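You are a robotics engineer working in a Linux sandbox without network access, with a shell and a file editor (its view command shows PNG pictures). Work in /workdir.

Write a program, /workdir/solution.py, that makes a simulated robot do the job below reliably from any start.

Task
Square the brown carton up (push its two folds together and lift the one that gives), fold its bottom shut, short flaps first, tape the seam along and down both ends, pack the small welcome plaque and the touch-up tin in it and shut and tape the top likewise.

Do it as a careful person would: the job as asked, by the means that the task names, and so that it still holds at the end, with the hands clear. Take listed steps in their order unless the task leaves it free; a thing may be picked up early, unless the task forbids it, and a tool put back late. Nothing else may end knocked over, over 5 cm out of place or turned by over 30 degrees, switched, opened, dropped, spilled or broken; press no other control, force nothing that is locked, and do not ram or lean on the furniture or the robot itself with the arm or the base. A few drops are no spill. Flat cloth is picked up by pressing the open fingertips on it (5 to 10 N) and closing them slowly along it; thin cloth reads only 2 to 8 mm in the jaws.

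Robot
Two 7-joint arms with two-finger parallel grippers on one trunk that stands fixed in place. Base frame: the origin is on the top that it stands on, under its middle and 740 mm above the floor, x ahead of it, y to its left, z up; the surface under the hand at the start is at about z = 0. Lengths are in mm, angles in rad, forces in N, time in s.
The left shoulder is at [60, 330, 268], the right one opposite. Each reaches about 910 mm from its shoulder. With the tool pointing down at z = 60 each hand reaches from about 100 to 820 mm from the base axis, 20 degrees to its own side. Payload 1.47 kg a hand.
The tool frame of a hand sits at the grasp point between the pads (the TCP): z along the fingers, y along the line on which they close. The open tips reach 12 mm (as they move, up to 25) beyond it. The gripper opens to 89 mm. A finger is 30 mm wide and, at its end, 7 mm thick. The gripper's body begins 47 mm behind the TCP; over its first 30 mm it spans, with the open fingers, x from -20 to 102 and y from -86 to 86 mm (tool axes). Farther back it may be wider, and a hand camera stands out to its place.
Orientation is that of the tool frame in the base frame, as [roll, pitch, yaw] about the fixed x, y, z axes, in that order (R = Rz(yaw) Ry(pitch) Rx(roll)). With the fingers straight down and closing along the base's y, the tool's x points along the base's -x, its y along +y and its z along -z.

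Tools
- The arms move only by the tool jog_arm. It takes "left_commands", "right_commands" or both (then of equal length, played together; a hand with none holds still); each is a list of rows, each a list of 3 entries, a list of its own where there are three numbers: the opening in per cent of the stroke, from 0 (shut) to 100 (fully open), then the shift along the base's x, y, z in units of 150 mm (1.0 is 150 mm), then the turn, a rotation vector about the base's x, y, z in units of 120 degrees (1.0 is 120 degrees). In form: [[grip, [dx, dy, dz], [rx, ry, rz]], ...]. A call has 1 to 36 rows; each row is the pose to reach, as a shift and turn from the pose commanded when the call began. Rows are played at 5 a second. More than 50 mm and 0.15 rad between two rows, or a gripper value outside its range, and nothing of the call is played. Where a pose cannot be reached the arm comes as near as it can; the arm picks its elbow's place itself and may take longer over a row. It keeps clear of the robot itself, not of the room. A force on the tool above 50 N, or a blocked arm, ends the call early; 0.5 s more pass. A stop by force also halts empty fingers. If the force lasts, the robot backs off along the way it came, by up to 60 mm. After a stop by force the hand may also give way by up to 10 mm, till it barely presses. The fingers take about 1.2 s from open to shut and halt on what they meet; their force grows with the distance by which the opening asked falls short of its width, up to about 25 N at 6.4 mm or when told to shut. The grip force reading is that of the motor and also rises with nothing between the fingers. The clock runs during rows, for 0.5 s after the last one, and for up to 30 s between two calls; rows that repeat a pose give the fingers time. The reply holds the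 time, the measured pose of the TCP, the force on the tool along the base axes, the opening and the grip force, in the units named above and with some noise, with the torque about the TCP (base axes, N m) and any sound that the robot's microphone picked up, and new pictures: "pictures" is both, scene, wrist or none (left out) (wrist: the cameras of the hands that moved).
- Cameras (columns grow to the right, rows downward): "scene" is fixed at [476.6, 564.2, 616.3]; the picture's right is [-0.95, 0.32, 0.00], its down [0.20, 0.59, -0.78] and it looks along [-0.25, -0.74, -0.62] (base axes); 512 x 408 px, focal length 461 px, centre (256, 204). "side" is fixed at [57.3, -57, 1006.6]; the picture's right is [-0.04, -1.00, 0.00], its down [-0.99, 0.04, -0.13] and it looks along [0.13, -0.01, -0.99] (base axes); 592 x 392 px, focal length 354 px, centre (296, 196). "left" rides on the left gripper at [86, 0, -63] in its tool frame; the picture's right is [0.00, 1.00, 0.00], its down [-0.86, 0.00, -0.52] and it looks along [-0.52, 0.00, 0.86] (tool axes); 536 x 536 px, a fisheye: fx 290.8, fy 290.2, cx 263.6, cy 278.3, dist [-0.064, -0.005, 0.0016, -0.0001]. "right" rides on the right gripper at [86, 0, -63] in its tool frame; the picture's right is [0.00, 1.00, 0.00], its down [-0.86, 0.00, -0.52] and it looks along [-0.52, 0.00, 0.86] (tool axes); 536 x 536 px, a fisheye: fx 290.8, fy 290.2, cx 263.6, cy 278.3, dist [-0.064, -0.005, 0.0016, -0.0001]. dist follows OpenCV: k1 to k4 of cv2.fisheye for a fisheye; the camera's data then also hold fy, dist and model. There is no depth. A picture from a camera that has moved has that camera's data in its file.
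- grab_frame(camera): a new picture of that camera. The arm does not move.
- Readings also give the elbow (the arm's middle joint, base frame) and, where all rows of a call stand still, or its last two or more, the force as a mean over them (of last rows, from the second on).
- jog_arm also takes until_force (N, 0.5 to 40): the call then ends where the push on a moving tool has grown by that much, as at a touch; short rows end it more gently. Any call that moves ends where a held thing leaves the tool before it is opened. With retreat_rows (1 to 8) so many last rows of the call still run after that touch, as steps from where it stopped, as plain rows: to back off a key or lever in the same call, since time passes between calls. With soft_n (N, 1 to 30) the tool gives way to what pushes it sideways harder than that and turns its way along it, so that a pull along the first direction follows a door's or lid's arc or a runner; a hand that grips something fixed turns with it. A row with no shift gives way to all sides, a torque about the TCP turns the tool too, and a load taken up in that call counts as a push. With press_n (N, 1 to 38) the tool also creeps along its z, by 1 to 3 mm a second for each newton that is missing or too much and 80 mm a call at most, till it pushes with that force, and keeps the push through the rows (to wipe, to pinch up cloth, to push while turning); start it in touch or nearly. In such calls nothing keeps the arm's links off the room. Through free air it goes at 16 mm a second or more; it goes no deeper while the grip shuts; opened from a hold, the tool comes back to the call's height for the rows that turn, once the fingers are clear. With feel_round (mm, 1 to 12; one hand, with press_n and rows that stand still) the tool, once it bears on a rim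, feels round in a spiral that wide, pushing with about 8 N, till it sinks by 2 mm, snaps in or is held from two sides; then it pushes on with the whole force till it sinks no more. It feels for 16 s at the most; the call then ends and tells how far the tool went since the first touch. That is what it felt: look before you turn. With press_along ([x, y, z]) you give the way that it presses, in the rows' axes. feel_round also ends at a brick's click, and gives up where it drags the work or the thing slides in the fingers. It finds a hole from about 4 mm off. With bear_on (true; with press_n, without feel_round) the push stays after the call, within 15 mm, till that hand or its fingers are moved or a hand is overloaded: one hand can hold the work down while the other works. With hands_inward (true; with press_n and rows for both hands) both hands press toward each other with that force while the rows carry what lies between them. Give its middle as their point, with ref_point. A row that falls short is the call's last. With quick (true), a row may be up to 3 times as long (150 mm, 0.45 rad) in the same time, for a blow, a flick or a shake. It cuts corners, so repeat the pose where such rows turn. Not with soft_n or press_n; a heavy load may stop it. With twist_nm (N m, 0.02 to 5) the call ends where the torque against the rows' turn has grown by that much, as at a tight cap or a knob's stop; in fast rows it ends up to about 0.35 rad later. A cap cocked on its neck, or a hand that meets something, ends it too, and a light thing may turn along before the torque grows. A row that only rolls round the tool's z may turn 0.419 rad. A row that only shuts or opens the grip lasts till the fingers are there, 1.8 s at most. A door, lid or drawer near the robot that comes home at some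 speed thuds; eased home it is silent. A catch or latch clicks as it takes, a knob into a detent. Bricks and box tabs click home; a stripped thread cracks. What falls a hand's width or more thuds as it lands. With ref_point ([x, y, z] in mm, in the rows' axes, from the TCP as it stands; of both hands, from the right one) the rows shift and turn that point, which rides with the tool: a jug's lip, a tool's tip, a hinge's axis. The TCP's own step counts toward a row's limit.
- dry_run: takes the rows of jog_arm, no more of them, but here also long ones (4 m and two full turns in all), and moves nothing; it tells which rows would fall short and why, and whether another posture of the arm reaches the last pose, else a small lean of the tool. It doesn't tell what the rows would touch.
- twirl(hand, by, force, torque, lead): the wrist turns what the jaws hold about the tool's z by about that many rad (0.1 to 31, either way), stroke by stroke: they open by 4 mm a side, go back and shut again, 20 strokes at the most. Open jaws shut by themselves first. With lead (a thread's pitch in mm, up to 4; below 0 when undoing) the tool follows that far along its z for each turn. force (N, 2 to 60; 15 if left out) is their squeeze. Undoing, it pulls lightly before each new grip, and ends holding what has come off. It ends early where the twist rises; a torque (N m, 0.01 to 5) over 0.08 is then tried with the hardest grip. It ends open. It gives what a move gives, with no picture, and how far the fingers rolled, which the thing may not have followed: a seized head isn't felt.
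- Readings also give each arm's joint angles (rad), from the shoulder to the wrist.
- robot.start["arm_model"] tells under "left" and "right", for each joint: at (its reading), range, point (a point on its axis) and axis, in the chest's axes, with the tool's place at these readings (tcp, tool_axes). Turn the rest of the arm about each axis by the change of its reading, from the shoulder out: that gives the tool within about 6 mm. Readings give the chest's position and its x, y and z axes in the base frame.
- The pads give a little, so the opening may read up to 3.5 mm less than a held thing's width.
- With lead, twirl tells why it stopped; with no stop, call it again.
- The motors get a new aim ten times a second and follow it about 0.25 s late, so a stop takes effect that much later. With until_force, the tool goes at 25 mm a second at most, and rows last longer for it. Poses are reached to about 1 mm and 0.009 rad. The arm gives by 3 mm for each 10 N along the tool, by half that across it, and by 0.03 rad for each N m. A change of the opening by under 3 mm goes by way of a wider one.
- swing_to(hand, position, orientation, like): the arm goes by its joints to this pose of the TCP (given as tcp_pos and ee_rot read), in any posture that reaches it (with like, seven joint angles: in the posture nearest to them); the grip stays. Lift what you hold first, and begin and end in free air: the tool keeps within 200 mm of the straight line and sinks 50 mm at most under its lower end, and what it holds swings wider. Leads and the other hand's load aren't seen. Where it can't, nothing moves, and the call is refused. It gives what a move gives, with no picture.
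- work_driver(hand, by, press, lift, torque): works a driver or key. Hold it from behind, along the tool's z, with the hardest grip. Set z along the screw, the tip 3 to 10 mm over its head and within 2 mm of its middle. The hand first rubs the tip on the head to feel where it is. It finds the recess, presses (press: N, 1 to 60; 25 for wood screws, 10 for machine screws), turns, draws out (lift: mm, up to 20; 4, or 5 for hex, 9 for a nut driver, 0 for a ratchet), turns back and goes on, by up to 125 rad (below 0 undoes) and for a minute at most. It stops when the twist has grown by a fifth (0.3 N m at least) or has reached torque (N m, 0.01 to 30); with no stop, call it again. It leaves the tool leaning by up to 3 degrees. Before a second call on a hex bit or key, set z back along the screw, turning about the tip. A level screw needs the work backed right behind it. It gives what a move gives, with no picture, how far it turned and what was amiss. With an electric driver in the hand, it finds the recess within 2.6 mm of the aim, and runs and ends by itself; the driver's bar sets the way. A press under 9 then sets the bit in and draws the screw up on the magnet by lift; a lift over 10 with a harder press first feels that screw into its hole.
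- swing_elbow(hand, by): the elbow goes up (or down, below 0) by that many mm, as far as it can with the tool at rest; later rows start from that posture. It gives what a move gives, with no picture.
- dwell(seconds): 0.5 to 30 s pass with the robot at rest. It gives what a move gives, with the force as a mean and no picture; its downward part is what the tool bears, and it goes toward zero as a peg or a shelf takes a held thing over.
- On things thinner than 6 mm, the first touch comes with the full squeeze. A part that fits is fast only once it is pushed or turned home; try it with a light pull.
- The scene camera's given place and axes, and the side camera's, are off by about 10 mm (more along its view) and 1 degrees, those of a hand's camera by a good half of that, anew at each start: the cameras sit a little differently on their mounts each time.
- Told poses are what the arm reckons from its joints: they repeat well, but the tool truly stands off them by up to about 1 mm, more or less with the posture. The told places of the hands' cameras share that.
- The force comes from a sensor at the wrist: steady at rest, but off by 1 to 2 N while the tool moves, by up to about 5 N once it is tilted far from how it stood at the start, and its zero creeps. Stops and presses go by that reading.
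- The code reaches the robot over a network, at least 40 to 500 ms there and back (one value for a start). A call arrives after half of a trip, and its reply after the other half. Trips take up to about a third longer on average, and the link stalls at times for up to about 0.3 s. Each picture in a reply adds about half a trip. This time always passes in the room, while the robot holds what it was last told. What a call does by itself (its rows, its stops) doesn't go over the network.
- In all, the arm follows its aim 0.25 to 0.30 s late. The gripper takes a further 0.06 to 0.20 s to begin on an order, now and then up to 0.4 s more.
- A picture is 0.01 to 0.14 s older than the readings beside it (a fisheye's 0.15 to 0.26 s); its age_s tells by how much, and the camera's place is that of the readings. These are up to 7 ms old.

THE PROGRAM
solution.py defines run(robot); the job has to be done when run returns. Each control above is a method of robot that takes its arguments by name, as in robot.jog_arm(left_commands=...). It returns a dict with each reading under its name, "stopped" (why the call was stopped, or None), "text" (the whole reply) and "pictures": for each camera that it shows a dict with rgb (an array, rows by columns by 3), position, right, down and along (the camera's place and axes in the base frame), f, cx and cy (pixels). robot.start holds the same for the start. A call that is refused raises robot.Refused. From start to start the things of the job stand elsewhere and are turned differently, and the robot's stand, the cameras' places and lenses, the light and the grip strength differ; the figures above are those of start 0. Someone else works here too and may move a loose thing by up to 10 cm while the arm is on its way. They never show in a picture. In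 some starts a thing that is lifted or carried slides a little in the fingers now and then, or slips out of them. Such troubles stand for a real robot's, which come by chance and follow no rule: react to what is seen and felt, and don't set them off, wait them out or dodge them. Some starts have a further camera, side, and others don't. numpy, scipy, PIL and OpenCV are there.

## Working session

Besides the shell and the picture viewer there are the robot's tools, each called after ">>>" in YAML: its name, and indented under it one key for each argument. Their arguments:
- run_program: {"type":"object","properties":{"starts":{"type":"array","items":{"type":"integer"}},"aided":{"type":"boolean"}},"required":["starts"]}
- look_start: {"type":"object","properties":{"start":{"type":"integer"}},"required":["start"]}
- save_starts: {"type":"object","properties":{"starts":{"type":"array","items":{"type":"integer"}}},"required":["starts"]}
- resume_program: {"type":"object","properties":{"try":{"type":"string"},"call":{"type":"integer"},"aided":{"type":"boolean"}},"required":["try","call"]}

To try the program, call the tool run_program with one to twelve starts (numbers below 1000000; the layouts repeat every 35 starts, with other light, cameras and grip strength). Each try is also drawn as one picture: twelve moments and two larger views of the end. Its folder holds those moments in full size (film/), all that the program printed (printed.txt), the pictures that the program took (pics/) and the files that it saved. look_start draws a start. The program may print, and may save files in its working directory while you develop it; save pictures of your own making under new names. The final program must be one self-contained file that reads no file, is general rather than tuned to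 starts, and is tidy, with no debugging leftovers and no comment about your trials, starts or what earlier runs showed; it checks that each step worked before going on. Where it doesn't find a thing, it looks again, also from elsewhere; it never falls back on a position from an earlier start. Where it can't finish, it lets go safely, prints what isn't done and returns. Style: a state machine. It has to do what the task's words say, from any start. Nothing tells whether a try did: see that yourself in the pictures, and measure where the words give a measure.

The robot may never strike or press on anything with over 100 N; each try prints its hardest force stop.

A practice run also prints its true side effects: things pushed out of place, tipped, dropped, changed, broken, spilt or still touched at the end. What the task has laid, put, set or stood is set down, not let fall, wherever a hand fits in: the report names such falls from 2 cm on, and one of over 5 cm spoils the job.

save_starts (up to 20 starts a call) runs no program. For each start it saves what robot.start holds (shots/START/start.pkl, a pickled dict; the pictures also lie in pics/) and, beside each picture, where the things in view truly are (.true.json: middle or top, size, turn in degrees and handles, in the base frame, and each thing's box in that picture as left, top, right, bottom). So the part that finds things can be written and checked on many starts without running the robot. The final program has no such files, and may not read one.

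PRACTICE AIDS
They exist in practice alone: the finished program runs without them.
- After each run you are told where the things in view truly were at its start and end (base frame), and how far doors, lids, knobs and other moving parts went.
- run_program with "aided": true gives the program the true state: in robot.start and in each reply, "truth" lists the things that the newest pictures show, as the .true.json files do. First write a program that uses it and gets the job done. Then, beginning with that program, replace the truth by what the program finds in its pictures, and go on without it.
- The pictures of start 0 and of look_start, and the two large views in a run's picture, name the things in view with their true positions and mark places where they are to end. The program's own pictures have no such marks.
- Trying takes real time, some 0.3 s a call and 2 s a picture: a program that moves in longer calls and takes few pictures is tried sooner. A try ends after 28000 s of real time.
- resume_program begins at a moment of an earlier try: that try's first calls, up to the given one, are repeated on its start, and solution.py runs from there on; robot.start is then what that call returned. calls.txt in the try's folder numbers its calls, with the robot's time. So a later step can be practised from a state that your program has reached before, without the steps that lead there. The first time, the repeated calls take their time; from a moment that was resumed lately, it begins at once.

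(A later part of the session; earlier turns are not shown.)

>>> run_program:
  starts: [1122,1123,1124,1125,1126,1127,1128,1129,1130,1131,1144,1145]

```text
start 1122: the program ran to its end; ended at 936 s after 474 calls; force stops 0; side effects: none; picture: runs/081_start1122/film.png
truly, at the start (base frame, mm): brown carton middle [198.0, -117.0, 2.0], turned -87.0 degrees; small welcome plaque middle [227.0, 139.0, 10.0], turned 69.0 degrees; brown carton inside top [153.0, -119.0, 89.0], turned -87.0 degrees; touch-up tin middle [61.0, 140.0, 23.0], turned -70.0 degrees; carton leaflet middle [481.0, -179.0, 133.0], turned -84.0 degrees; brown carton left top flap middle [286.0, -78.0, 9.0], turned to 0.0 degrees (shut 90.0, open 0.0); brown carton back top flap middle [299.0, -282.0, 12.0], turned to 0.0 degrees (shut 90.0, open 0.0); brown carton front top flap middle [291.0, -112.0, 2.0], turned to 0.0 degrees (shut 90.0, open 0.0); brown carton back wall middle [205.0, -286.0, 12.0], turned to 178.0 degrees (shut 90.0, open 0.0); brown carton left wall middle [196.0, -82.0, 9.0], turned to 2.0 degrees (shut 90.0, open 0.0); brown carton back bottom flap middle [112.0, -291.0, 12.0], turned to 0.0 degrees (shut 90.0, open 0.0); brown carton left bottom flap middle [106.0, -86.0, 9.0], turned to 0.0 degrees (shut 90.0, open 0.0)
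truly, at the end (base frame, mm): brown carton middle [292.0, -40.0, 52.0], turned -92.0 degrees; small welcome plaque middle [150.0, -27.0, 17.0], turned 88.0 degrees; brown carton inside top [206.0, -37.0, 8.0], turned -92.0 degrees; touch-up tin middle [209.0, -46.0, 27.0], turned -27.0 degrees; brown carton right top flap middle [202.0, -115.0, 99.0], turned to 89.9 degrees (shut 90.0, open 0.0); brown carton front top flap middle [249.0, -39.0, 103.0], turned to 89.9 degrees (shut 90.0, open 0.0); brown carton left top flap middle [209.0, 42.0, 99.0], turned to 89.9 degrees (shut 90.0, open 0.0); brown carton back top flap middle [162.0, -34.0, 103.0], turned to 90.1 degrees (shut 90.0, open 0.0); brown carton right wall middle [200.0, -158.0, 52.0], turned to 90.1 degrees (shut 90.0, open 0.0); brown carton left wall middle [211.0, 85.0, 52.0], turned to 90.1 degrees (shut 90.0, open 0.0); carton leaflet middle [481.0, -179.0, 133.0], turned -84.0 degrees; brown carton back wall middle [119.0, -32.0, 52.0], turned to 89.9 degrees (shut 90.0, open 0.0); brown carton left bottom flap middle [209.0, 42.0, 5.0], turned to 89.8 degrees (shut 90.0, open 0.0); brown carton front bottom flap middle [249.0, -39.0, 2.0], turned to 90.0 degrees (shut 90.0, open 0.0); brown carton back bottom flap middle [162.0, -34.0, 2.0], turned to 90.0 degrees (shut 90.0, open 0.0)
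truly, parts that move: brown carton left top flap turns from 90 (shut) to 0 (open) degrees: 0 at the start, 0 to 135.7 on the way, 89.9 at the end; brown carton back top flap turns from 90 (shut) to 0 (open) degrees: 0 at the start, 0 to 90.3 on the way, 90.1 at the end; brown carton front top flap turns from 90 (shut) to 0 (open) degrees: 0 at the start, -0.1 to 90.3 on the way, 89.9 at the end; brown carton back wall turns from 90 (shut) to 0 (open) degrees: 178 at the start, 70.9 to 178 on the way, 89.9 at the end; brown carton left wall turns from 90 (shut) to 0 (open) degrees: 2 at the start, 2 to 109.1 on the way, 90.1 at the end; brown carton back bottom flap turns from 90 (shut) to 0 (open) degrees: 0 at the start, -1.8 to 90.3 on the way, 90 at the end; brown carton left bottom flap turns from 90 (shut) to 0 (open) degrees: 0 at the start, 0 to 146.1 on the way, 89.8 at the end; brown carton front bottom flap turns from 90 (shut) to 0 (open) degrees: 0 at the start, -1.5 to 90.3 on the way, 90 at the end
The carton is packed and taped.

start 1123: the program ran to its end; ended at 1544 s after 512 calls; force stops 0; side effects: none; picture: runs/081_start1123/film.png
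truly, at the start (base frame, mm): brown carton middle [192.0, -76.0, 2.0], turned -106.0 degrees; small welcome plaque middle [308.0, 171.0, 10.0], turned -125.0 degrees; brown carton inside top [150.0, -64.0, 89.0], turned -106.0 degrees; touch-up tin middle [22.0, 124.0, 23.0], turned 66.0 degrees; carton leaflet middle [484.0, -251.0, 133.0], turned -84.0 degrees; brown carton left top flap middle [288.0, -68.0, 9.0], turned to 0.0 degrees (shut 90.0, open 0.0); brown carton front top flap middle [282.0, -103.0, 2.0], turned to 0.0 degrees (shut 90.0, open 0.0); brown carton left wall middle [202.0, -43.0, 9.0], turned to 2.0 degrees (shut 90.0, open 0.0); brown carton back top flap middle [235.0, -266.0, 12.0], turned to 0.0 degrees (shut 90.0, open 0.0); brown carton back wall middle [144.0, -239.0, 12.0], turned to 178.0 degrees (shut 90.0, open 0.0); brown carton left bottom flap middle [116.0, -17.0, 9.0], turned to 0.0 degrees (shut 90.0, open 0.0); brown carton front bottom flap middle [102.0, -50.0, 2.0], turned to 0.0 degrees (shut 90.0, open 0.0)
truly, at the end (base frame, mm): brown carton middle [120.0, -35.0, 137.0], turned -92.0 degrees; small welcome plaque middle [561.0, 255.0, 10.0], turned -180.0 degrees; brown carton inside top [207.0, -39.0, 181.0], turned -92.0 degrees; touch-up tin middle [393.0, 212.0, 23.0], turned 110.0 degrees; carton leaflet middle [484.0, -251.0, 133.0], turned -84.0 degrees; brown carton right wall middle [202.0, -160.0, 137.0], turned to 90.1 degrees (shut 90.0, open 0.0); brown carton right bottom flap middle [204.0, -117.0, 183.0], turned to 89.9 degrees (shut 90.0, open 0.0); red tape gun middle [102.0, -221.0, 49.0], turned -41.0 degrees; brown carton left wall middle [211.0, 83.0, 137.0], turned to 90.1 degrees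 (shut 90.0, open 0.0); brown carton right top flap middle [202.0, -160.0, 47.0], turned to 0.0 degrees (shut 90.0, open 0.0); brown carton back bottom flap middle [250.0, -40.0, 187.0], turned to 89.9 degrees (shut 90.0, open 0.0); brown carton left bottom flap middle [210.0, 40.0, 183.0], turned to 89.9 degrees (shut 90.0, open 0.0); brown carton back wall middle [294.0, -41.0, 137.0], turned to 89.9 degrees (shut 90.0, open 0.0); brown carton front bottom flap middle [163.0, -37.0, 187.0], turned to 90.1 degrees (shut 90.0, open 0.0); brown carton left top flap middle [211.0, 83.0, 47.0], turned to 0.0 degrees (shut 90.0, open 0.0)
truly, parts that move: brown carton left top flap turns from 90 (shut) to 0 (open) degrees: 0 at the start, 0 to 0 on the way, 0 at the end; brown carton front top flap turns from 90 (shut) to 0 (open) degrees: 0 at the start, 0 to 2.1 on the way, 0.4 at the end; brown carton left wall turns from 90 (shut) to 0 (open) degrees: 2 at the start, 2 to 109 on the way, 90.1 at the end; brown carton back top flap turns from 90 (shut) to 0 (open) degrees: 0 at the start, -0.1 to 1.4 on the way, 1 at the end; brown carton back wall turns from 90 (shut) to 0 (open) degrees: 178 at the start, 71 to 178 on the way, 89.9 at the end; brown carton left bottom flap turns from 90 (shut) to 0 (open) degrees: 0 at the start, 0 to 143.6 on the way, 89.9 at the end; brown carton front bottom flap turns from 90 (shut) to 0 (open) degrees: 0 at the start, -1.5 to 90.3 on the way, 90.1 at the end; brown carton back bottom flap turns from 90 (shut) to 0 (open) degrees: 0 at the start, -2.4 to 90.3 on the way, 89.9 at the end
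clear_bench (bottom): the fingers do not get round the plaque
clear_bench (bottom): the plaque has slipped out of the hand
return_gun (bottom): the tape gun has slipped out of the hand
right_gun (bottom): the tape gun is not to be seen
right_gun (bottom): the tape gun is not to be seen
right_gun (bottom): the tape gun is not to be seen
right_gun (bottom): the tape gun is not to be seen
right_gun (bottom): the tape gun is not to be seen
right_gun (bottom): the tape gun is not to be seen
right_gun (bottom): the tape gun is not to be seen
right_gun (bottom): the tape gun is not to be seen
Not done: tape the bottom, pack the plaque, pack the tin, fold the top shut, tape the top

start 1124: the program ran to its end; ended at 914 s after 482 calls; force stops 0; side effects: none; picture: runs/081_start1124/film.png
truly, at the start (base frame, mm): brown carton middle [148.0, -129.0, 2.0], turned -85.0 degrees; small welcome plaque middle [300.0, 136.0, 10.0], turned 106.0 degrees; brown carton inside top [104.0, -132.0, 89.0], turned -85.0 degrees; touch-up tin middle [120.0, 129.0, 23.0], turned -26.0 degrees; carton leaflet middle [511.0, -161.0, 133.0], turned -83.0 degrees; brown carton back top flap middle [255.0, -291.0, 12.0], turned to 0.0 degrees (shut 90.0, open 0.0); brown carton back wall middle [162.0, -298.0, 12.0], turned to 178.0 degrees (shut 90.0, open 0.0); brown carton left top flap middle [235.0, -87.0, 9.0], turned to 0.0 degrees (shut 90.0, open 0.0); brown carton front top flap middle [242.0, -121.0, 2.0], turned to 0.0 degrees (shut 90.0, open 0.0); red tape gun middle [182.0, -569.0, 29.0], turned 0.0 degrees; brown carton back bottom flap middle [68.0, -306.0, 12.0], turned to 0.0 degrees (shut 90.0, open 0.0); brown carton left wall middle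 [145.0, -94.0, 9.0], turned to 2.0 degrees (shut 90.0, open 0.0)
truly, at the end (base frame, mm): brown carton middle [291.0, -42.0, 52.0], turned -92.0 degrees; small welcome plaque middle [151.0, -28.0, 17.0], turned 87.0 degrees; brown carton inside top [205.0, -39.0, 8.0], turned -92.0 degrees; touch-up tin middle [210.0, -49.0, 27.0], turned -27.0 degrees; brown carton right top flap middle [202.0, -117.0, 99.0], turned to 90.0 degrees (shut 90.0, open 0.0); brown carton front top flap middle [248.0, -40.0, 103.0], turned to 89.8 degrees (shut 90.0, open 0.0); brown carton left top flap middle [207.0, 40.0, 99.0], turned to 90.0 degrees (shut 90.0, open 0.0); brown carton back top flap middle [161.0, -37.0, 103.0], turned to 90.3 degrees (shut 90.0, open 0.0); brown carton right wall middle [200.0, -160.0, 52.0], turned to 90.0 degrees (shut 90.0, open 0.0); brown carton left wall middle [209.0, 83.0, 52.0], turned to 90.0 degrees (shut 90.0, open 0.0); brown carton back wall middle [118.0, -36.0, 52.0], turned to 90.0 degrees (shut 90.0, open 0.0); carton leaflet middle [511.0, -161.0, 133.0], turned -83.0 degrees; brown carton left bottom flap middle [207.0, 40.0, 5.0], turned to 89.8 degrees (shut 90.0, open 0.0); brown carton front bottom flap middle [248.0, -40.0, 2.0], turned to 90.0 degrees (shut 90.0, open 0.0); brown carton back bottom flap middle [161.0, -37.0, 2.0], turned to 90.0 degrees (shut 90.0, open 0.0)
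truly, parts that move: brown carton back top flap turns from 90 (shut) to 0 (open) degrees: 0 at the start, 0 to 90.3 on the way, 90.3 at the end; brown carton back wall turns from 90 (shut) to 0 (open) degrees: 178 at the start, 71 to 178 on the way, 90 at the end; brown carton left top flap turns from 90 (shut) to 0 (open) degrees: 0 at the start, 0 to 134.9 on the way, 90 at the end; brown carton front top flap turns from 90 (shut) to 0 (open) degrees: 0 at the start, -0.2 to 90.3 on the way, 89.8 at the end; brown carton back bottom flap turns from 90 (shut) to 0 (open) degrees: 0 at the start, -1.6 to 90.3 on the way, 90 at the end; brown carton left wall turns from 90 (shut) to 0 (open) degrees: 2 at the start, 2 to 109 on the way, 90 at the end; brown carton left bottom flap turns from 90 (shut) to 0 (open) degrees: 0 at the start, 0 to 143.9 on the way, 89.8 at the end; brown carton front bottom flap turns from 90 (shut) to 0 (open) degrees: 0 at the start, -1.5 to 90.3 on the way, 90 at the end
The carton is packed and taped.

start 1125: the program ran to its end; ended at 1043 s after 491 calls; force stops 0; side effects: none; picture: runs/081_start1125/film.png
truly, at the start (base frame, mm): brown carton middle [148.0, -137.0, 2.0], turned -90.0 degrees; small welcome plaque middle [69.0, 184.0, 10.0], turned -168.0 degrees; brown carton inside top [103.0, -137.0, 89.0], turned -90.0 degrees; touch-up tin middle [134.0, 91.0, 23.0], turned 104.0 degrees; carton leaflet middle [488.0, -222.0, 133.0], turned -90.0 degrees; brown carton left top flap middle [238.0, -102.0, 9.0], turned to 0.0 degrees (shut 90.0, open 0.0); brown carton right top flap middle [238.0, -342.0, 5.0], turned to -0.0 degrees (shut 90.0, open 0.0); brown carton back top flap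 middle [242.0, -307.0, 12.0], turned to 0.0 degrees (shut 90.0, open 0.0); red tape gun middle [168.0, -582.0, 29.0], turned 0.0 degrees; brown carton front top flap middle [242.0, -137.0, 2.0], turned to 0.0 degrees (shut 90.0, open 0.0); brown carton right wall middle [148.0, -342.0, 5.0], turned to 2.0 degrees (shut 90.0, open 0.0); brown carton left wall middle [148.0, -102.0, 9.0], turned to 2.0 degrees (shut 90.0, open 0.0); brown carton back wall middle [148.0, -307.0, 12.0], turned to 178.0 degrees (shut 90.0, open 0.0)
truly, at the end (base frame, mm): brown carton middle [292.0, -41.0, 52.0], turned -92.0 degrees; small welcome plaque middle [150.0, -27.0, 17.0], turned -94.0 degrees; brown carton inside top [206.0, -37.0, 8.0], turned -92.0 degrees; touch-up tin middle [210.0, -45.0, 27.0], turned 101.0 degrees; brown carton right top flap middle [203.0, -116.0, 99.0], turned to 89.9 degrees (shut 90.0, open 0.0); brown carton front top flap middle [249.0, -39.0, 103.0], turned to 89.9 degrees (shut 90.0, open 0.0); brown carton left top flap middle [208.0, 42.0, 99.0], turned to 89.9 degrees (shut 90.0, open 0.0); brown carton back top flap middle [162.0, -35.0, 103.0], turned to 90.1 degrees (shut 90.0, open 0.0); brown carton right wall middle [201.0, -159.0, 52.0], turned to 90.0 degrees (shut 90.0, open 0.0); brown carton left wall middle [210.0, 85.0, 52.0], turned to 90.0 degrees (shut 90.0, open 0.0); brown carton back wall middle [119.0, -34.0, 52.0], turned to 90.0 degrees (shut 90.0, open 0.0); carton leaflet middle [488.0, -222.0, 133.0], turned -90.0 degrees; brown carton left bottom flap middle [208.0, 42.0, 5.0], turned to 89.8 degrees (shut 90.0, open 0.0); brown carton front bottom flap middle [249.0, -39.0, 2.0], turned to 90.0 degrees (shut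 90.0, open 0.0); brown carton back bottom flap middle [162.0, -35.0, 2.0], turned to 90.0 degrees (shut 90.0, open 0.0)
truly, parts that move: brown carton left top flap turns from 90 (shut) to 0 (open) degrees: 0 at the start, 0 to 135 on the way, 89.9 at the end; brown carton right top flap turns from 90 (shut) to 0 (open) degrees: -0 at the start, -0 to 135.8 on the way, 89.9 at the end; brown carton back top flap turns from 90 (shut) to 0 (open) degrees: 0 at the start, 0 to 90.3 on the way, 90.1 at the end; brown carton front top flap turns from 90 (shut) to 0 (open) degrees: 0 at the start, -0.2 to 90.3 on the way, 89.9 at the end; brown carton right wall turns from 90 (shut) to 0 (open) degrees: 2 at the start, 2 to 90.3 on the way, 90 at the end; brown carton left wall turns from 90 (shut) to 0 (open) degrees: 2 at the start, 2 to 108.6 on the way, 90 at the end; brown carton back wall turns from 90 (shut) to 0 (open) degrees: 178 at the start, 71.4 to 178 on the way, 90 at the end; brown carton left bottom flap turns from 90 (shut) to 0 (open) degrees: 0 at the start, 0 to 145.2 on the way, 89.8 at the end
The carton is packed and taped.

start 1126: the program ran to its end; ended at 1156 s after 483 calls; force stops 0; side effects: none; picture: runs/081_start1126/film.png
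truly, at the start (base frame, mm): brown carton middle [184.0, -103.0, 2.0], turned -84.0 degrees; small welcome plaque middle [230.0, 139.0, 10.0], turned 41.0 degrees; brown carton inside top [139.0, -108.0, 89.0], turned -84.0 degrees; touch-up tin middle [23.0, 181.0, 23.0], turned -127.0 degrees; carton leaflet middle [535.0, -193.0, 133.0], turned -83.0 degrees; brown carton back top flap middle [296.0, -262.0, 12.0], turned to 0.0 degrees (shut 90.0, open 0.0); brown carton left top flap middle [269.0, -58.0, 9.0], turned to 0.0 degrees (shut 90.0, open 0.0); brown carton front top flap middle [277.0, -93.0, 2.0], turned to 0.0 degrees (shut 90.0, open 0.0); brown carton back wall middle [203.0, -272.0, 12.0], turned to 178.0 degrees (shut 90.0, open 0.0); brown carton left wall middle [180.0, -68.0, 9.0], turned to 2.0 degrees (shut 90.0, open 0.0); brown carton back bottom flap middle [110.0, -283.0, 12.0], turned to 0.0 degrees (shut 90.0, open 0.0); brown carton front bottom flap middle [91.0, -114.0, 2.0], turned to 0.0 degrees (shut 90.0, open 0.0); brown carton left bottom flap middle [91.0, -79.0, 9.0], turned to 0.0 degrees (shut 90.0, open 0.0)
truly, at the end (base frame, mm): brown carton middle [292.0, -40.0, 52.0], turned -92.0 degrees; small welcome plaque middle [151.0, -26.0, 17.0], turned -92.0 degrees; brown carton inside top [205.0, -36.0, 8.0], turned -92.0 degrees; touch-up tin middle [209.0, -45.0, 27.0], turned -129.0 degrees; brown carton right top flap middle [202.0, -115.0, 99.0], turned to 89.9 degrees (shut 90.0, open 0.0); brown carton front top flap middle [248.0, -38.0, 103.0], turned to 89.8 degrees (shut 90.0, open 0.0); brown carton left top flap middle [208.0, 43.0, 99.0], turned to 89.9 degrees (shut 90.0, open 0.0); brown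 carton back top flap middle [161.0, -34.0, 103.0], turned to 90.2 degrees (shut 90.0, open 0.0); brown carton right wall middle [200.0, -158.0, 52.0], turned to 90.0 degrees (shut 90.0, open 0.0); brown carton left wall middle [210.0, 86.0, 52.0], turned to 90.0 degrees (shut 90.0, open 0.0); brown carton back wall middle [118.0, -32.0, 52.0], turned to 90.0 degrees (shut 90.0, open 0.0); brown carton left bottom flap middle [208.0, 43.0, 5.0], turned to 89.8 degrees (shut 90.0, open 0.0); brown carton front bottom flap middle [248.0, -38.0, 2.0], turned to 90.0 degrees (shut 90.0, open 0.0); carton leaflet middle [535.0, -193.0, 133.0], turned -83.0 degrees; brown carton back bottom flap middle [161.0, -34.0, 2.0], turned to 90.0 degrees (shut 90.0, open 0.0)
truly, parts that move: brown carton back top flap turns from 90 (shut) to 0 (open) degrees: 0 at the start, 0 to 90.3 on the way, 90.2 at the end; brown carton left top flap turns from 90 (shut) to 0 (open) degrees: 0 at the start, 0 to 135.7 on the way, 89.9 at the end; brown carton front top flap turns from 90 (shut) to 0 (open) degrees: 0 at the start, -0.2 to 90.3 on the way, 89.8 at the end; brown carton back wall turns from 90 (shut) to 0 (open) degrees: 178 at the start, 70.7 to 178 on the way, 90 at the end; brown carton left wall turns from 90 (shut) to 0 (open) degrees: 2 at the start, 2 to 109.3 on the way, 90 at the end; brown carton back bottom flap turns from 90 (shut) to 0 (open) degrees: 0 at the start, -2 to 90.3 on the way, 90 at the end; brown carton front bottom flap turns from 90 (shut) to 0 (open) degrees: 0 at the start, -1.4 to 90.3 on the way, 90 at the end; brown carton left bottom flap turns from 90 (shut) to 0 (open) degrees: 0 at the start, 0 to 144.8 on the way, 89.8 at the end
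The carton is packed and taped.

start 1127: the program ran to its end; ended at 892 s after 476 calls; force stops 0; side effects: none; picture: runs/081_start1127/film.png
truly, at the start (base frame, mm): brown carton middle [168.0, -89.0, 2.0], turned -112.0 degrees; small welcome plaque middle [321.0, 210.0, 10.0], turned -112.0 degrees; brown carton inside top [127.0, -72.0, 89.0], turned -112.0 degrees; touch-up tin middle [190.0, 158.0, 23.0], turned -67.0 degrees; carton leaflet middle [562.0, -68.0, 133.0], turned -92.0 degrees; brown carton left top flap middle [265.0, -91.0, 9.0], turned to 0.0 degrees (shut 90.0, open 0.0); brown carton front top flap middle [255.0, -125.0, 2.0], turned to 0.0 degrees (shut 90.0, open 0.0); brown carton left wall middle [181.0, -57.0, 9.0], turned to 2.0 degrees (shut 90.0, open 0.0); brown carton back top flap middle [191.0, -282.0, 12.0], turned to 0.0 degrees (shut 90.0, open 0.0); brown carton left bottom flap middle [98.0, -23.0, 9.0], turned to 0.0 degrees (shut 90.0, open 0.0); brown carton back wall middle [104.0, -246.0, 12.0], turned to 178.0 degrees (shut 90.0, open 0.0); brown carton front bottom flap middle [81.0, -54.0, 2.0], turned to 0.0 degrees (shut 90.0, open 0.0)
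truly, at the end (base frame, mm): brown carton middle [293.0, -41.0, 52.0], turned -92.0 degrees; small welcome plaque middle [152.0, -28.0, 17.0], turned -93.0 degrees; brown carton inside top [207.0, -39.0, 8.0], turned -92.0 degrees; touch-up tin middle [211.0, -47.0, 27.0], turned -68.0 degrees; brown carton right top flap middle [204.0, -117.0, 99.0], turned to 90.0 degrees (shut 90.0, open 0.0); brown carton front top flap middle [250.0, -40.0, 103.0], turned to 89.9 degrees (shut 90.0, open 0.0); brown carton left top flap middle [209.0, 40.0, 99.0], turned to 90.0 degrees (shut 90.0, open 0.0); brown carton back top flap middle [163.0, -37.0, 103.0], turned to 90.3 degrees (shut 90.0, open 0.0); brown carton right wall middle [203.0, -160.0, 52.0], turned to 90.0 degrees (shut 90.0, open 0.0); brown carton left wall middle [210.0, 83.0, 52.0], turned to 90.0 degrees (shut 90.0, open 0.0); brown carton back wall middle [120.0, -36.0, 52.0], turned to 90.0 degrees (shut 90.0, open 0.0); brown carton left bottom flap middle [209.0, 40.0, 5.0], turned to 89.8 degrees (shut 90.0, open 0.0); brown carton front bottom flap middle [250.0, -40.0, 2.0], turned to 90.0 degrees (shut 90.0, open 0.0); brown carton back bottom flap middle [163.0, -37.0, 2.0], turned to 90.0 degrees (shut 90.0, open 0.0); carton leaflet middle [562.0, -68.0, 133.0], turned -92.0 degrees
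truly, parts that move: brown carton left top flap turns from 90 (shut) to 0 (open) degrees: 0 at the start, -0.1 to 135.3 on the way, 90 at the end; brown carton front top flap turns from 90 (shut) to 0 (open) degrees: 0 at the start, 0 to 90.3 on the way, 89.9 at the end; brown carton left wall turns from 90 (shut) to 0 (open) degrees: 2 at the start, 2 to 109.2 on the way, 90 at the end; brown carton back top flap turns from 90 (shut) to 0 (open) degrees: 0 at the start, 0 to 90.3 on the way, 90.3 at the end; brown carton left bottom flap turns from 90 (shut) to 0 (open) degrees: 0 at the start, 0 to 146.8 on the way, 89.8 at the end; brown carton back wall turns from 90 (shut) to 0 (open) degrees: 178 at the start, 70.8 to 178 on the way, 90 at the end; brown carton front bottom flap turns from 90 (shut) to 0 (open) degrees: 0 at the start, -1.5 to 90.3 on the way, 90 at the end; brown carton back bottom flap turns from 90 (shut) to 0 (open) degrees: 0 at the start, -1.8 to 90.3 on the way, 90 at the end
The carton is packed and taped.

start 1128: the program ran to its end; ended at 1058 s after 516 calls; force stops 0; side effects: none; picture: runs/081_start1128/film.png
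truly, at the start (base frame, mm): brown carton middle [191.0, -122.0, 2.0], turned -85.0 degrees; small welcome plaque middle [333.0, 85.0, 10.0], turned 171.0 degrees; brown carton inside top [147.0, -126.0, 89.0], turned -85.0 degrees; touch-up tin middle [143.0, 122.0, 23.0], turned 54.0 degrees; carton leaflet middle [526.0, -237.0, 133.0], turned -81.0 degrees; brown carton left top flap middle [278.0, -80.0, 9.0], turned to 0.0 degrees (shut 90.0, open 0.0); brown carton back top flap middle [299.0, -284.0, 12.0], turned to 0.0 degrees (shut 90.0, open 0.0); brown carton front top flap middle [285.0, -114.0, 2.0], turned to 0.0 degrees (shut 90.0, open 0.0); brown carton back wall middle [206.0, -292.0, 12.0], turned to 178.0 degrees (shut 90.0, open 0.0); brown carton left wall middle [188.0, -87.0, 9.0], turned to 2.0 degrees (shut 90.0, open 0.0); red tape gun middle [120.0, -511.0, 29.0], turned 3.0 degrees; brown carton back bottom flap middle [112.0, -300.0, 12.0], turned to 0.0 degrees (shut 90.0, open 0.0)
truly, at the end (base frame, mm): brown carton middle [291.0, -40.0, 52.0], turned -92.0 degrees; small welcome plaque middle [150.0, -28.0, 17.0], turned -94.0 degrees; brown carton inside top [204.0, -36.0, 8.0], turned -92.0 degrees; touch-up tin middle [209.0, -45.0, 27.0], turned 36.0 degrees; brown carton right top flap middle [201.0, -114.0, 99.0], turned to 89.9 degrees (shut 90.0, open 0.0); brown carton front top flap middle [248.0, -38.0, 103.0], turned to 89.8 degrees (shut 90.0, open 0.0); brown carton left top flap middle [208.0, 43.0, 99.0], turned to 89.9 degrees (shut 90.0, open 0.0); brown carton back top flap middle [161.0, -34.0, 103.0], turned to 90.2 degrees (shut 90.0, open 0.0); brown carton right wall middle [199.0, -158.0,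 52.0], turned to 90.0 degrees (shut 90.0, open 0.0); brown carton left wall middle [210.0, 86.0, 52.0], turned to 90.0 degrees (shut 90.0, open 0.0); brown carton back wall middle [118.0, -32.0, 52.0], turned to 90.0 degrees (shut 90.0, open 0.0); brown carton left bottom flap middle [208.0, 43.0, 5.0], turned to 89.8 degrees (shut 90.0, open 0.0); brown carton front bottom flap middle [248.0, -38.0, 2.0], turned to 90.0 degrees (shut 90.0, open 0.0); carton leaflet middle [526.0, -237.0, 133.0], turned -81.0 degrees; brown carton back bottom flap middle [161.0, -34.0, 2.0], turned to 90.0 degrees (shut 90.0, open 0.0)
truly, parts that move: brown carton left top flap turns from 90 (shut) to 0 (open) degrees: 0 at the start, 0 to 134.6 on the way, 89.9 at the end; brown carton back top flap turns from 90 (shut) to 0 (open) degrees: 0 at the start, 0 to 90.3 on the way, 90.2 at the end; brown carton front top flap turns from 90 (shut) to 0 (open) degrees: 0 at the start, 0 to 90.3 on the way, 89.8 at the end; brown carton back wall turns from 90 (shut) to 0 (open) degrees: 178 at the start, 70.9 to 178 on the way, 90 at the end; brown carton left wall turns from 90 (shut) to 0 (open) degrees: 2 at the start, 2 to 109.1 on the way, 90 at the end; brown carton back bottom flap turns from 90 (shut) to 0 (open) degrees: 0 at the start, -1.9 to 90.3 on the way, 90 at the end; brown carton left bottom flap turns from 90 (shut) to 0 (open) degrees: 0 at the start, 0 to 145.2 on the way, 89.8 at the end; brown carton front bottom flap turns from 90 (shut) to 0 (open) degrees: 0 at the start, -1.1 to 90.3 on the way, 90 at the end
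clear_bench (bottom): the fingers do not get round the tin
clear_bench (bottom): the right arm was stopped on its way
The carton is packed and taped.

start 1129: the program ran to its end; ended at 895 s after 473 calls; force stops 0; side effects: none; picture: runs/081_start1129/film.png
truly, at the start (base frame, mm): brown carton middle [170.0, -155.0, 2.0], turned -99.0 degrees; small welcome plaque middle [230.0, 56.0, 10.0], turned -160.0 degrees; brown carton inside top [126.0, -148.0, 89.0], turned -99.0 degrees; touch-up tin middle [174.0, 184.0, 23.0], turned 30.0 degrees; carton leaflet middle [502.0, -169.0, 133.0], turned -82.0 degrees; brown carton back top flap middle [235.0, -338.0, 12.0], turned to 0.0 degrees (shut 90.0, open 0.0); red tape gun middle [175.0, -527.0, 29.0], turned 12.0 degrees; brown carton left top flap middle [265.0, -136.0, 9.0], turned to 0.0 degrees (shut 90.0, open 0.0); brown carton front top flap middle [263.0, -171.0, 2.0], turned to 0.0 degrees (shut 90.0, open 0.0); brown carton back wall middle [142.0, -323.0, 12.0], turned to 178.0 degrees (shut 90.0, open 0.0); brown carton left wall middle [176.0, -121.0, 9.0], turned to 2.0 degrees (shut 90.0, open 0.0)
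truly, at the end (base frame, mm): brown carton middle [292.0, -42.0, 52.0], turned -92.0 degrees; small welcome plaque middle [152.0, -30.0, 17.0], turned 88.0 degrees; brown carton inside top [205.0, -39.0, 8.0], turned -92.0 degrees; touch-up tin middle [211.0, -48.0, 27.0], turned 74.0 degrees; brown carton right top flap middle [203.0, -117.0, 99.0], turned to 90.0 degrees (shut 90.0, open 0.0); brown carton front top flap middle [249.0, -40.0, 103.0], turned to 89.8 degrees (shut 90.0, open 0.0); brown carton left top flap middle [208.0, 40.0, 99.0], turned to 90.0 degrees (shut 90.0, open 0.0); brown carton back top flap middle [162.0, -37.0, 103.0], turned to 90.3 degrees (shut 90.0, open 0.0); brown carton right wall middle [201.0, -161.0, 52.0], turned to 90.0 degrees (shut 90.0, open 0.0); brown carton left wall middle [210.0, 83.0, 52.0], turned to 90.0 degrees (shut 90.0, open 0.0); brown carton back wall middle [119.0, -36.0, 52.0], turned to 90.0 degrees (shut 90.0, open 0.0); carton leaflet middle [502.0, -169.0, 133.0], turned -82.0 degrees; brown carton left bottom flap middle [208.0, 40.0, 5.0], turned to 89.8 degrees (shut 90.0, open 0.0); brown carton front bottom flap middle [249.0, -40.0, 2.0], turned to 90.0 degrees (shut 90.0, open 0.0); brown carton back bottom flap middle [162.0, -37.0, 2.0], turned to 90.0 degrees (shut 90.0, open 0.0)
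truly, parts that move: brown carton back top flap turns from 90 (shut) to 0 (open) degrees: 0 at the start, 0 to 90.3 on the way, 90.3 at the end; brown carton left top flap turns from 90 (shut) to 0 (open) degrees: 0 at the start, 0 to 135.1 on the way, 90 at the end; brown carton front top flap turns from 90 (shut) to 0 (open) degrees: 0 at the start, 0 to 90.3 on the way, 89.8 at the end; brown carton back wall turns from 90 (shut) to 0 (open) degrees: 178 at the start, 70.7 to 178 on the way, 90 at the end; brown carton left wall turns from 90 (shut) to 0 (open) degrees: 2 at the start, 2 to 109.3 on the way, 90 at the end; brown carton left bottom flap turns from 90 (shut) to 0 (open) degrees: 0 at the start, 0 to 146.1 on the way, 89.8 at the end; brown carton front bottom flap turns from 90 (shut) to 0 (open) degrees: 0 at the start, -1.5 to 90.3 on the way, 90 at the end; brown carton back bottom flap turns from 90 (shut) to 0 (open) degrees: 0 at the start, -2 to 90.3 on the way, 90 at the end
The carton is packed and taped.

start 1130: the program ran to its end; ended at 950 s after 491 calls; force stops 0; side effects: none; picture: runs/081_start1130/film.png
truly, at the start (base frame, mm): brown carton middle [176.0, -103.0, 2.0], turned -113.0 degrees; small welcome plaque middle [280.0, 236.0, 10.0], turned 83.0 degrees; brown carton inside top [135.0, -86.0, 89.0], turned -113.0 degrees; touch-up tin middle [133.0, 193.0, 23.0], turned -12.0 degrees; carton leaflet middle [498.0, -159.0, 133.0], turned -88.0 degrees; brown carton left top flap middle [272.0, -107.0, 9.0], turned to 0.0 degrees (shut 90.0, open 0.0); brown carton front top flap middle [262.0, -140.0, 2.0], turned to 0.0 degrees (shut 90.0, open 0.0); brown carton left wall middle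 [189.0, -71.0, 9.0], turned to 2.0 degrees (shut 90.0, open 0.0); brown carton back top flap middle [195.0, -297.0, 12.0], turned to 0.0 degrees (shut 90.0, open 0.0); brown carton left bottom flap middle [107.0, -35.0, 9.0], turned to 0.0 degrees (shut 90.0, open 0.0); brown carton back wall middle [108.0, -259.0, 12.0], turned to 178.0 degrees (shut 90.0, open 0.0); brown carton front bottom flap middle [89.0, -66.0, 2.0], turned to 0.0 degrees (shut 90.0, open 0.0)
truly, at the end (base frame, mm): brown carton middle [292.0, -41.0, 52.0], turned -92.0 degrees; small welcome plaque middle [151.0, -30.0, 17.0], turned 86.0 degrees; brown carton inside top [205.0, -39.0, 8.0], turned -92.0 degrees; touch-up tin middle [209.0, -49.0, 27.0], turned -24.0 degrees; brown carton right top flap middle [203.0, -117.0, 99.0], turned to 89.9 degrees (shut 90.0, open 0.0); brown carton front top flap middle [249.0, -40.0, 103.0], turned to 89.8 degrees (shut 90.0, open 0.0); brown carton left top flap middle [208.0, 40.0, 99.0], turned to 89.9 degrees (shut 90.0, open 0.0); brown carton back top flap middle [162.0, -37.0, 103.0], turned to 90.2 degrees (shut 90.0, open 0.0); brown carton right wall middle [201.0, -160.0, 52.0], turned to 90.0 degrees (shut 90.0, open 0.0); brown carton left wall middle [209.0, 83.0, 52.0], turned to 90.0 degrees (shut 90.0, open 0.0); brown carton back wall middle [119.0, -35.0, 52.0], turned to 90.0 degrees (shut 90.0, open 0.0); carton leaflet middle [498.0, -159.0, 133.0], turned -88.0 degrees; brown carton left bottom flap middle [208.0, 40.0, 5.0], turned to 89.8 degrees (shut 90.0, open 0.0); brown carton front bottom flap middle [249.0, -40.0, 2.0], turned to 90.0 degrees (shut 90.0, open 0.0); brown carton back bottom flap middle [162.0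, -37.0, 2.0], turned to 90.0 degrees (shut 90.0, open 0.0)
truly, parts that move: brown carton left top flap turns from 90 (shut) to 0 (open) degrees: 0 at the start, 0 to 134.4 on the way, 89.9 at the end; brown carton front top flap turns from 90 (shut) to 0 (open) degrees: 0 at the start, -0.1 to 90.3 on the way, 89.8 at the end; brown carton left wall turns from 90 (shut) to 0 (open) degrees: 2 at the start, 2 to 108.9 on the way, 90 at the end; brown carton back top flap turns from 90 (shut) to 0 (open) degrees: 0 at the start, 0 to 90.3 on the way, 90.2 at the end; brown carton left bottom flap turns from 90 (shut) to 0 (open) degrees: 0 at the start, 0 to 144 on the way, 89.8 at the end; brown carton back wall turns from 90 (shut) to 0 (open) degrees: 178 at the start, 71.1 to 178 on the way, 90 at the end; brown carton front bottom flap turns from 90 (shut) to 0 (open) degrees: 0 at the start, -1.5 to 90.3 on the way, 90 at the end; brown carton back bottom flap turns from 90 (shut) to 0 (open) degrees: 0 at the start, -2.2 to 90.3 on the way, 90 at the end
clear_bench (bottom): the fingers do not get round the tin
The carton is packed and taped.

start 1131: the program ran to its end; ended at 990 s after 497 calls; force stops 0; side effects: none; picture: runs/081_start1131/film.png
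truly, at the start (base frame, mm): brown carton middle [182.0, -113.0, 2.0], turned -72.0 degrees; small welcome plaque middle [291.0, 103.0, 10.0], turned 20.0 degrees; brown carton inside top [140.0, -127.0, 89.0], turned -72.0 degrees; touch-up tin middle [125.0, 157.0, 23.0], turned 43.0 degrees; carton leaflet middle [544.0, -231.0, 133.0], turned -107.0 degrees; brown carton back top flap middle [324.0, -245.0, 12.0], turned to 0.0 degrees (shut 90.0, open 0.0); brown carton back wall middle [235.0, -275.0, 12.0], turned to 178.0 degrees (shut 90.0, open 0.0); brown carton left top flap middle [257.0, -52.0, 9.0], turned to 0.0 degrees (shut 90.0, open 0.0); brown carton front top flap middle [272.0, -84.0, 2.0], turned to 0.0 degrees (shut 90.0, open 0.0); brown carton back bottom flap middle [146.0, -304.0, 12.0], turned to 0.0 degrees (shut 90.0, open 0.0); brown carton left wall middle [172.0, -80.0, 9.0], turned to 2.0 degrees (shut 90.0, open 0.0); brown carton front bottom flap middle [93.0, -142.0, 2.0], turned to 0.0 degrees (shut 90.0, open 0.0); brown carton left bottom flap middle [86.0, -108.0, 9.0], turned to 0.0 degrees (shut 90.0, open 0.0)
truly, at the end (base frame, mm): brown carton middle [292.0, -40.0, 52.0], turned -92.0 degrees; small welcome plaque middle [151.0, -25.0, 17.0], turned -93.0 degrees; brown carton inside top [205.0, -37.0, 8.0], turned -92.0 degrees; touch-up tin middle [210.0, -46.0, 27.0], turned 87.0 degrees; brown carton right top flap middle [202.0, -115.0, 99.0], turned to 89.9 degrees (shut 90.0, open 0.0); brown carton front top flap middle [249.0, -38.0, 103.0], turned to 89.8 degrees (shut 90.0, open 0.0); brown carton left top flap middle [208.0, 42.0, 99.0], turned to 89.9 degrees (shut 90.0, open 0.0); brown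 carton back top flap middle [161.0, -35.0, 103.0], turned to 90.2 degrees (shut 90.0, open 0.0); brown carton right wall middle [200.0, -158.0, 52.0], turned to 90.0 degrees (shut 90.0, open 0.0); brown carton left wall middle [209.0, 85.0, 52.0], turned to 90.0 degrees (shut 90.0, open 0.0); brown carton back wall middle [118.0, -33.0, 52.0], turned to 90.0 degrees (shut 90.0, open 0.0); brown carton left bottom flap middle [208.0, 42.0, 5.0], turned to 89.8 degrees (shut 90.0, open 0.0); brown carton front bottom flap middle [249.0, -38.0, 2.0], turned to 90.0 degrees (shut 90.0, open 0.0); brown carton back bottom flap middle [161.0, -35.0, 2.0], turned to 90.0 degrees (shut 90.0, open 0.0); carton leaflet middle [544.0, -231.0, 133.0], turned -107.0 degrees
truly, parts that move: brown carton back top flap turns from 90 (shut) to 0 (open) degrees: 0 at the start, -0.1 to 90.3 on the way, 90.2 at the end; brown carton back wall turns from 90 (shut) to 0 (open) degrees: 178 at the start, 71.1 to 178 on the way, 90 at the end; brown carton left top flap turns from 90 (shut) to 0 (open) degrees: 0 at the start, 0 to 134.6 on the way, 89.9 at the end; brown carton front top flap turns from 90 (shut) to 0 (open) degrees: 0 at the start, -0.3 to 90.3 on the way, 89.8 at the end; brown carton back bottom flap turns from 90 (shut) to 0 (open) degrees: 0 at the start, -1.8 to 90.3 on the way, 90 at the end; brown carton left wall turns from 90 (shut) to 0 (open) degrees: 2 at the start, 2 to 108.9 on the way, 90 at the end; brown carton front bottom flap turns from 90 (shut) to 0 (open) degrees: 0 at the start, -1.5 to 90.3 on the way, 90 at the end; brown carton left bottom flap turns from 90 (shut) to 0 (open) degrees: 0 at the start, 0 to 142.5 on the way, 89.8 at the end
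clear_bench (bottom): the fingers do not get round the plaque
The carton is packed and taped.

start 1144: the program ran to its end; ended at 908 s after 481 calls; force stops 0; side effects: none; picture: runs/081_start1144/film.png
truly, at the start (base frame, mm): brown carton middle [137.0, -57.0, 2.0], turned -97.0 degrees; small welcome plaque middle [255.0, 215.0, 10.0], turned -131.0 degrees; brown carton inside top [93.0, -52.0, 89.0], turned -97.0 degrees; touch-up tin middle [93.0, 135.0, 23.0], turned -60.0 degrees; carton leaflet middle [507.0, -150.0, 133.0], turned -108.0 degrees; brown carton left top flap middle [231.0, -33.0, 9.0], turned to 0.0 degrees (shut 90.0, open 0.0); brown carton front top flap middle [231.0, -68.0, 2.0], turned to 0.0 degrees (shut 90.0, open 0.0); brown carton back top flap middle [211.0, -237.0, 12.0], turned to 0.0 degrees (shut 90.0, open 0.0); brown carton left wall middle [142.0, -22.0, 9.0], turned to 2.0 degrees (shut 90.0, open 0.0)
truly, at the end (base frame, mm): brown carton middle [292.0, -41.0, 52.0], turned -92.0 degrees; small welcome plaque middle [152.0, -30.0, 17.0], turned 89.0 degrees; brown carton inside top [205.0, -38.0, 8.0], turned -92.0 degrees; touch-up tin middle [209.0, -49.0, 27.0], turned -16.0 degrees; brown carton right top flap middle [202.0, -117.0, 99.0], turned to 89.9 degrees (shut 90.0, open 0.0); brown carton front top flap middle [249.0, -40.0, 103.0], turned to 89.8 degrees (shut 90.0, open 0.0); brown carton left top flap middle [208.0, 40.0, 99.0], turned to 89.9 degrees (shut 90.0, open 0.0); brown carton back top flap middle [162.0, -37.0, 103.0], turned to 90.2 degrees (shut 90.0, open 0.0); brown carton right wall middle [201.0, -160.0, 52.0], turned to 89.9 degrees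 (shut 90.0, open 0.0); brown carton left wall middle [209.0, 83.0, 52.0], turned to 89.9 degrees (shut 90.0, open 0.0); brown carton back wall middle [118.0, -35.0, 52.0], turned to 90.1 degrees (shut 90.0, open 0.0); carton leaflet middle [507.0, -150.0, 133.0], turned -108.0 degrees; brown carton left bottom flap middle [208.0, 40.0, 5.0], turned to 89.8 degrees (shut 90.0, open 0.0); brown carton front bottom flap middle [249.0, -40.0, 2.0], turned to 90.0 degrees (shut 90.0, open 0.0); brown carton back bottom flap middle [162.0, -37.0, 2.0], turned to 90.0 degrees (shut 90.0, open 0.0)
truly, parts that move: brown carton left top flap turns from 90 (shut) to 0 (open) degrees: 0 at the start, 0 to 135.2 on the way, 89.9 at the end; brown carton front top flap turns from 90 (shut) to 0 (open) degrees: 0 at the start, -0.1 to 90.3 on the way, 89.8 at the end; brown carton back top flap turns from 90 (shut) to 0 (open) degrees: 0 at the start, 0 to 90.3 on the way, 90.2 at the end; brown carton left wall turns from 90 (shut) to 0 (open) degrees: 2 at the start, 2 to 108.9 on the way, 89.9 at the end; brown carton back wall turns from 90 (shut) to 0 (open) degrees: 178 at the start, 71.1 to 178 on the way, 90.1 at the end; brown carton left bottom flap turns from 90 (shut) to 0 (open) degrees: 0 at the start, 0 to 144.4 on the way, 89.8 at the end; brown carton front bottom flap turns from 90 (shut) to 0 (open) degrees: 0 at the start, -1.5 to 90.3 on the way, 90 at the end; brown carton back bottom flap turns from 90 (shut) to 0 (open) degrees: 0 at the start, -2.3 to 90.3 on the way, 90 at the end
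The carton is packed and taped.

start 1145: the program ran to its end; ended at 1138 s after 492 calls; force stops 0; side effects: none; picture: runs/081_start1145/film.png
truly, at the start (base frame, mm): brown carton middle [167.0, -135.0, 2.0], turned -106.0 degrees; small welcome plaque middle [328.0, 112.0, 10.0], turned -125.0 degrees; brown carton inside top [124.0, -123.0, 89.0], turned -106.0 degrees; touch-up tin middle [161.0, 166.0, 23.0], turned -173.0 degrees; carton leaflet middle [502.0, -255.0, 133.0], turned -79.0 degrees; brown carton back top flap middle [210.0, -324.0, 12.0], turned to 0.0 degrees (shut 90.0, open 0.0); brown carton front top flap middle [257.0, -161.0, 2.0], turned to 0.0 degrees (shut 90.0, open 0.0); brown carton left top flap middle [263.0, -126.0, 9.0], turned to 0.0 degrees (shut 90.0, open 0.0); brown carton left wall middle [176.0, -101.0, 9.0], turned to 2.0 degrees (shut 90.0, open 0.0); brown carton back wall middle [120.0, -299.0, 12.0], turned to 178.0 degrees (shut 90.0, open 0.0); red tape gun middle [178.0, -544.0, 29.0], turned 22.0 degrees; brown carton left bottom flap middle [90.0, -77.0, 9.0], turned to 0.0 degrees (shut 90.0, open 0.0)
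truly, at the end (base frame, mm): brown carton middle [293.0, -41.0, 52.0], turned -92.0 degrees; small welcome plaque middle [151.0, -28.0, 17.0], turned 88.0 degrees; brown carton inside top [206.0, -38.0, 8.0], turned -92.0 degrees; touch-up tin middle [210.0, -47.0, 27.0], turned -175.0 degrees; brown carton right top flap middle [203.0, -116.0, 99.0], turned to 89.9 degrees (shut 90.0, open 0.0); brown carton front top flap middle [249.0, -39.0, 103.0], turned to 89.9 degrees (shut 90.0, open 0.0); brown carton left top flap middle [208.0, 41.0, 99.0], turned to 89.9 degrees (shut 90.0, open 0.0); brown carton back top flap middle [162.0, -36.0, 103.0], turned to 90.2 degrees (shut 90.0, open 0.0); brown carton right wall middle [202.0, -159.0, 52.0], turned to 89.9 degrees (shut 90.0, open 0.0); brown carton left wall middle [210.0, 84.0, 52.0], turned to 89.9 degrees (shut 90.0, open 0.0); brown carton back wall middle [119.0, -35.0, 52.0], turned to 90.1 degrees (shut 90.0, open 0.0); carton leaflet middle [502.0, -255.0, 133.0], turned -79.0 degrees; brown carton left bottom flap middle [208.0, 41.0, 5.0], turned to 89.8 degrees (shut 90.0, open 0.0); brown carton front bottom flap middle [249.0, -39.0, 2.0], turned to 90.0 degrees (shut 90.0, open 0.0); brown carton back bottom flap middle [162.0, -36.0, 2.0], turned to 90.0 degrees (shut 90.0, open 0.0)
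truly, parts that move: brown carton back top flap turns from 90 (shut) to 0 (open) degrees: 0 at the start, 0 to 90.3 on the way, 90.2 at the end; brown carton front top flap turns from 90 (shut) to 0 (open) degrees: 0 at the start, -0.2 to 90.3 on the way, 89.9 at the end; brown carton left top flap turns from 90 (shut) to 0 (open) degrees: 0 at the start, -0.1 to 134.1 on the way, 89.9 at the end; brown carton left wall turns from 90 (shut) to 0 (open) degrees: 2 at the start, 2 to 108.6 on the way, 89.9 at the end; brown carton back wall turns from 90 (shut) to 0 (open) degrees: 178 at the start, 71.4 to 178 on the way, 90.1 at the end; brown carton left bottom flap turns from 90 (shut) to 0 (open) degrees: 0 at the start, 0 to 142.2 on the way, 89.8 at the end; brown carton front bottom flap turns from 90 (shut) to 0 (open) degrees: 0 at the start, -1.5 to 90.3 on the way, 90 at the end; brown carton back bottom flap turns from 90 (shut) to 0 (open) degrees: 0 at the start, -2.5 to 90.3 on the way, 90 at the end
pack_plaque (top): the fingers do not get round the plaque
The carton is packed and taped.
```

```bash
cd /workdir && cmp solution.py backup/solution_081.py && echo same && python3 dev/ends.py 081 && cat dev/ends.py && wc solution.py
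```

```text
same
import sys,glob,cv2,numpy as np
ims=[]
for d in sorted(glob.glob(f'/workdir/runs/{sys.argv[1]}_*')):
    L=sorted(glob.glob(d+'/pics/*_left.png'))[-1]; R=sorted(glob.glob(d+'/pics/*_right.png'))[-1]
    im=np.hstack([cv2.imread(L)[40:330,130:400],cv2.imread(R)[80:370,170:440]])
    im=cv2.resize((255*(im/255)**.75).astype(np.uint8),None,fx=.8,fy=.8); cv2.putText(im,d.split('start')[1],(4,18),0,.6,(0,255,255),2); ims.append(im)
while len(ims)%3: ims.append(ims[0]*0)
cv2.imwrite('/tmp/a.png',np.vstack([np.hstack(ims[k:k+3]) for k in range(0,len(ims),3)]))
 2101 12233 99500 solution.py
```

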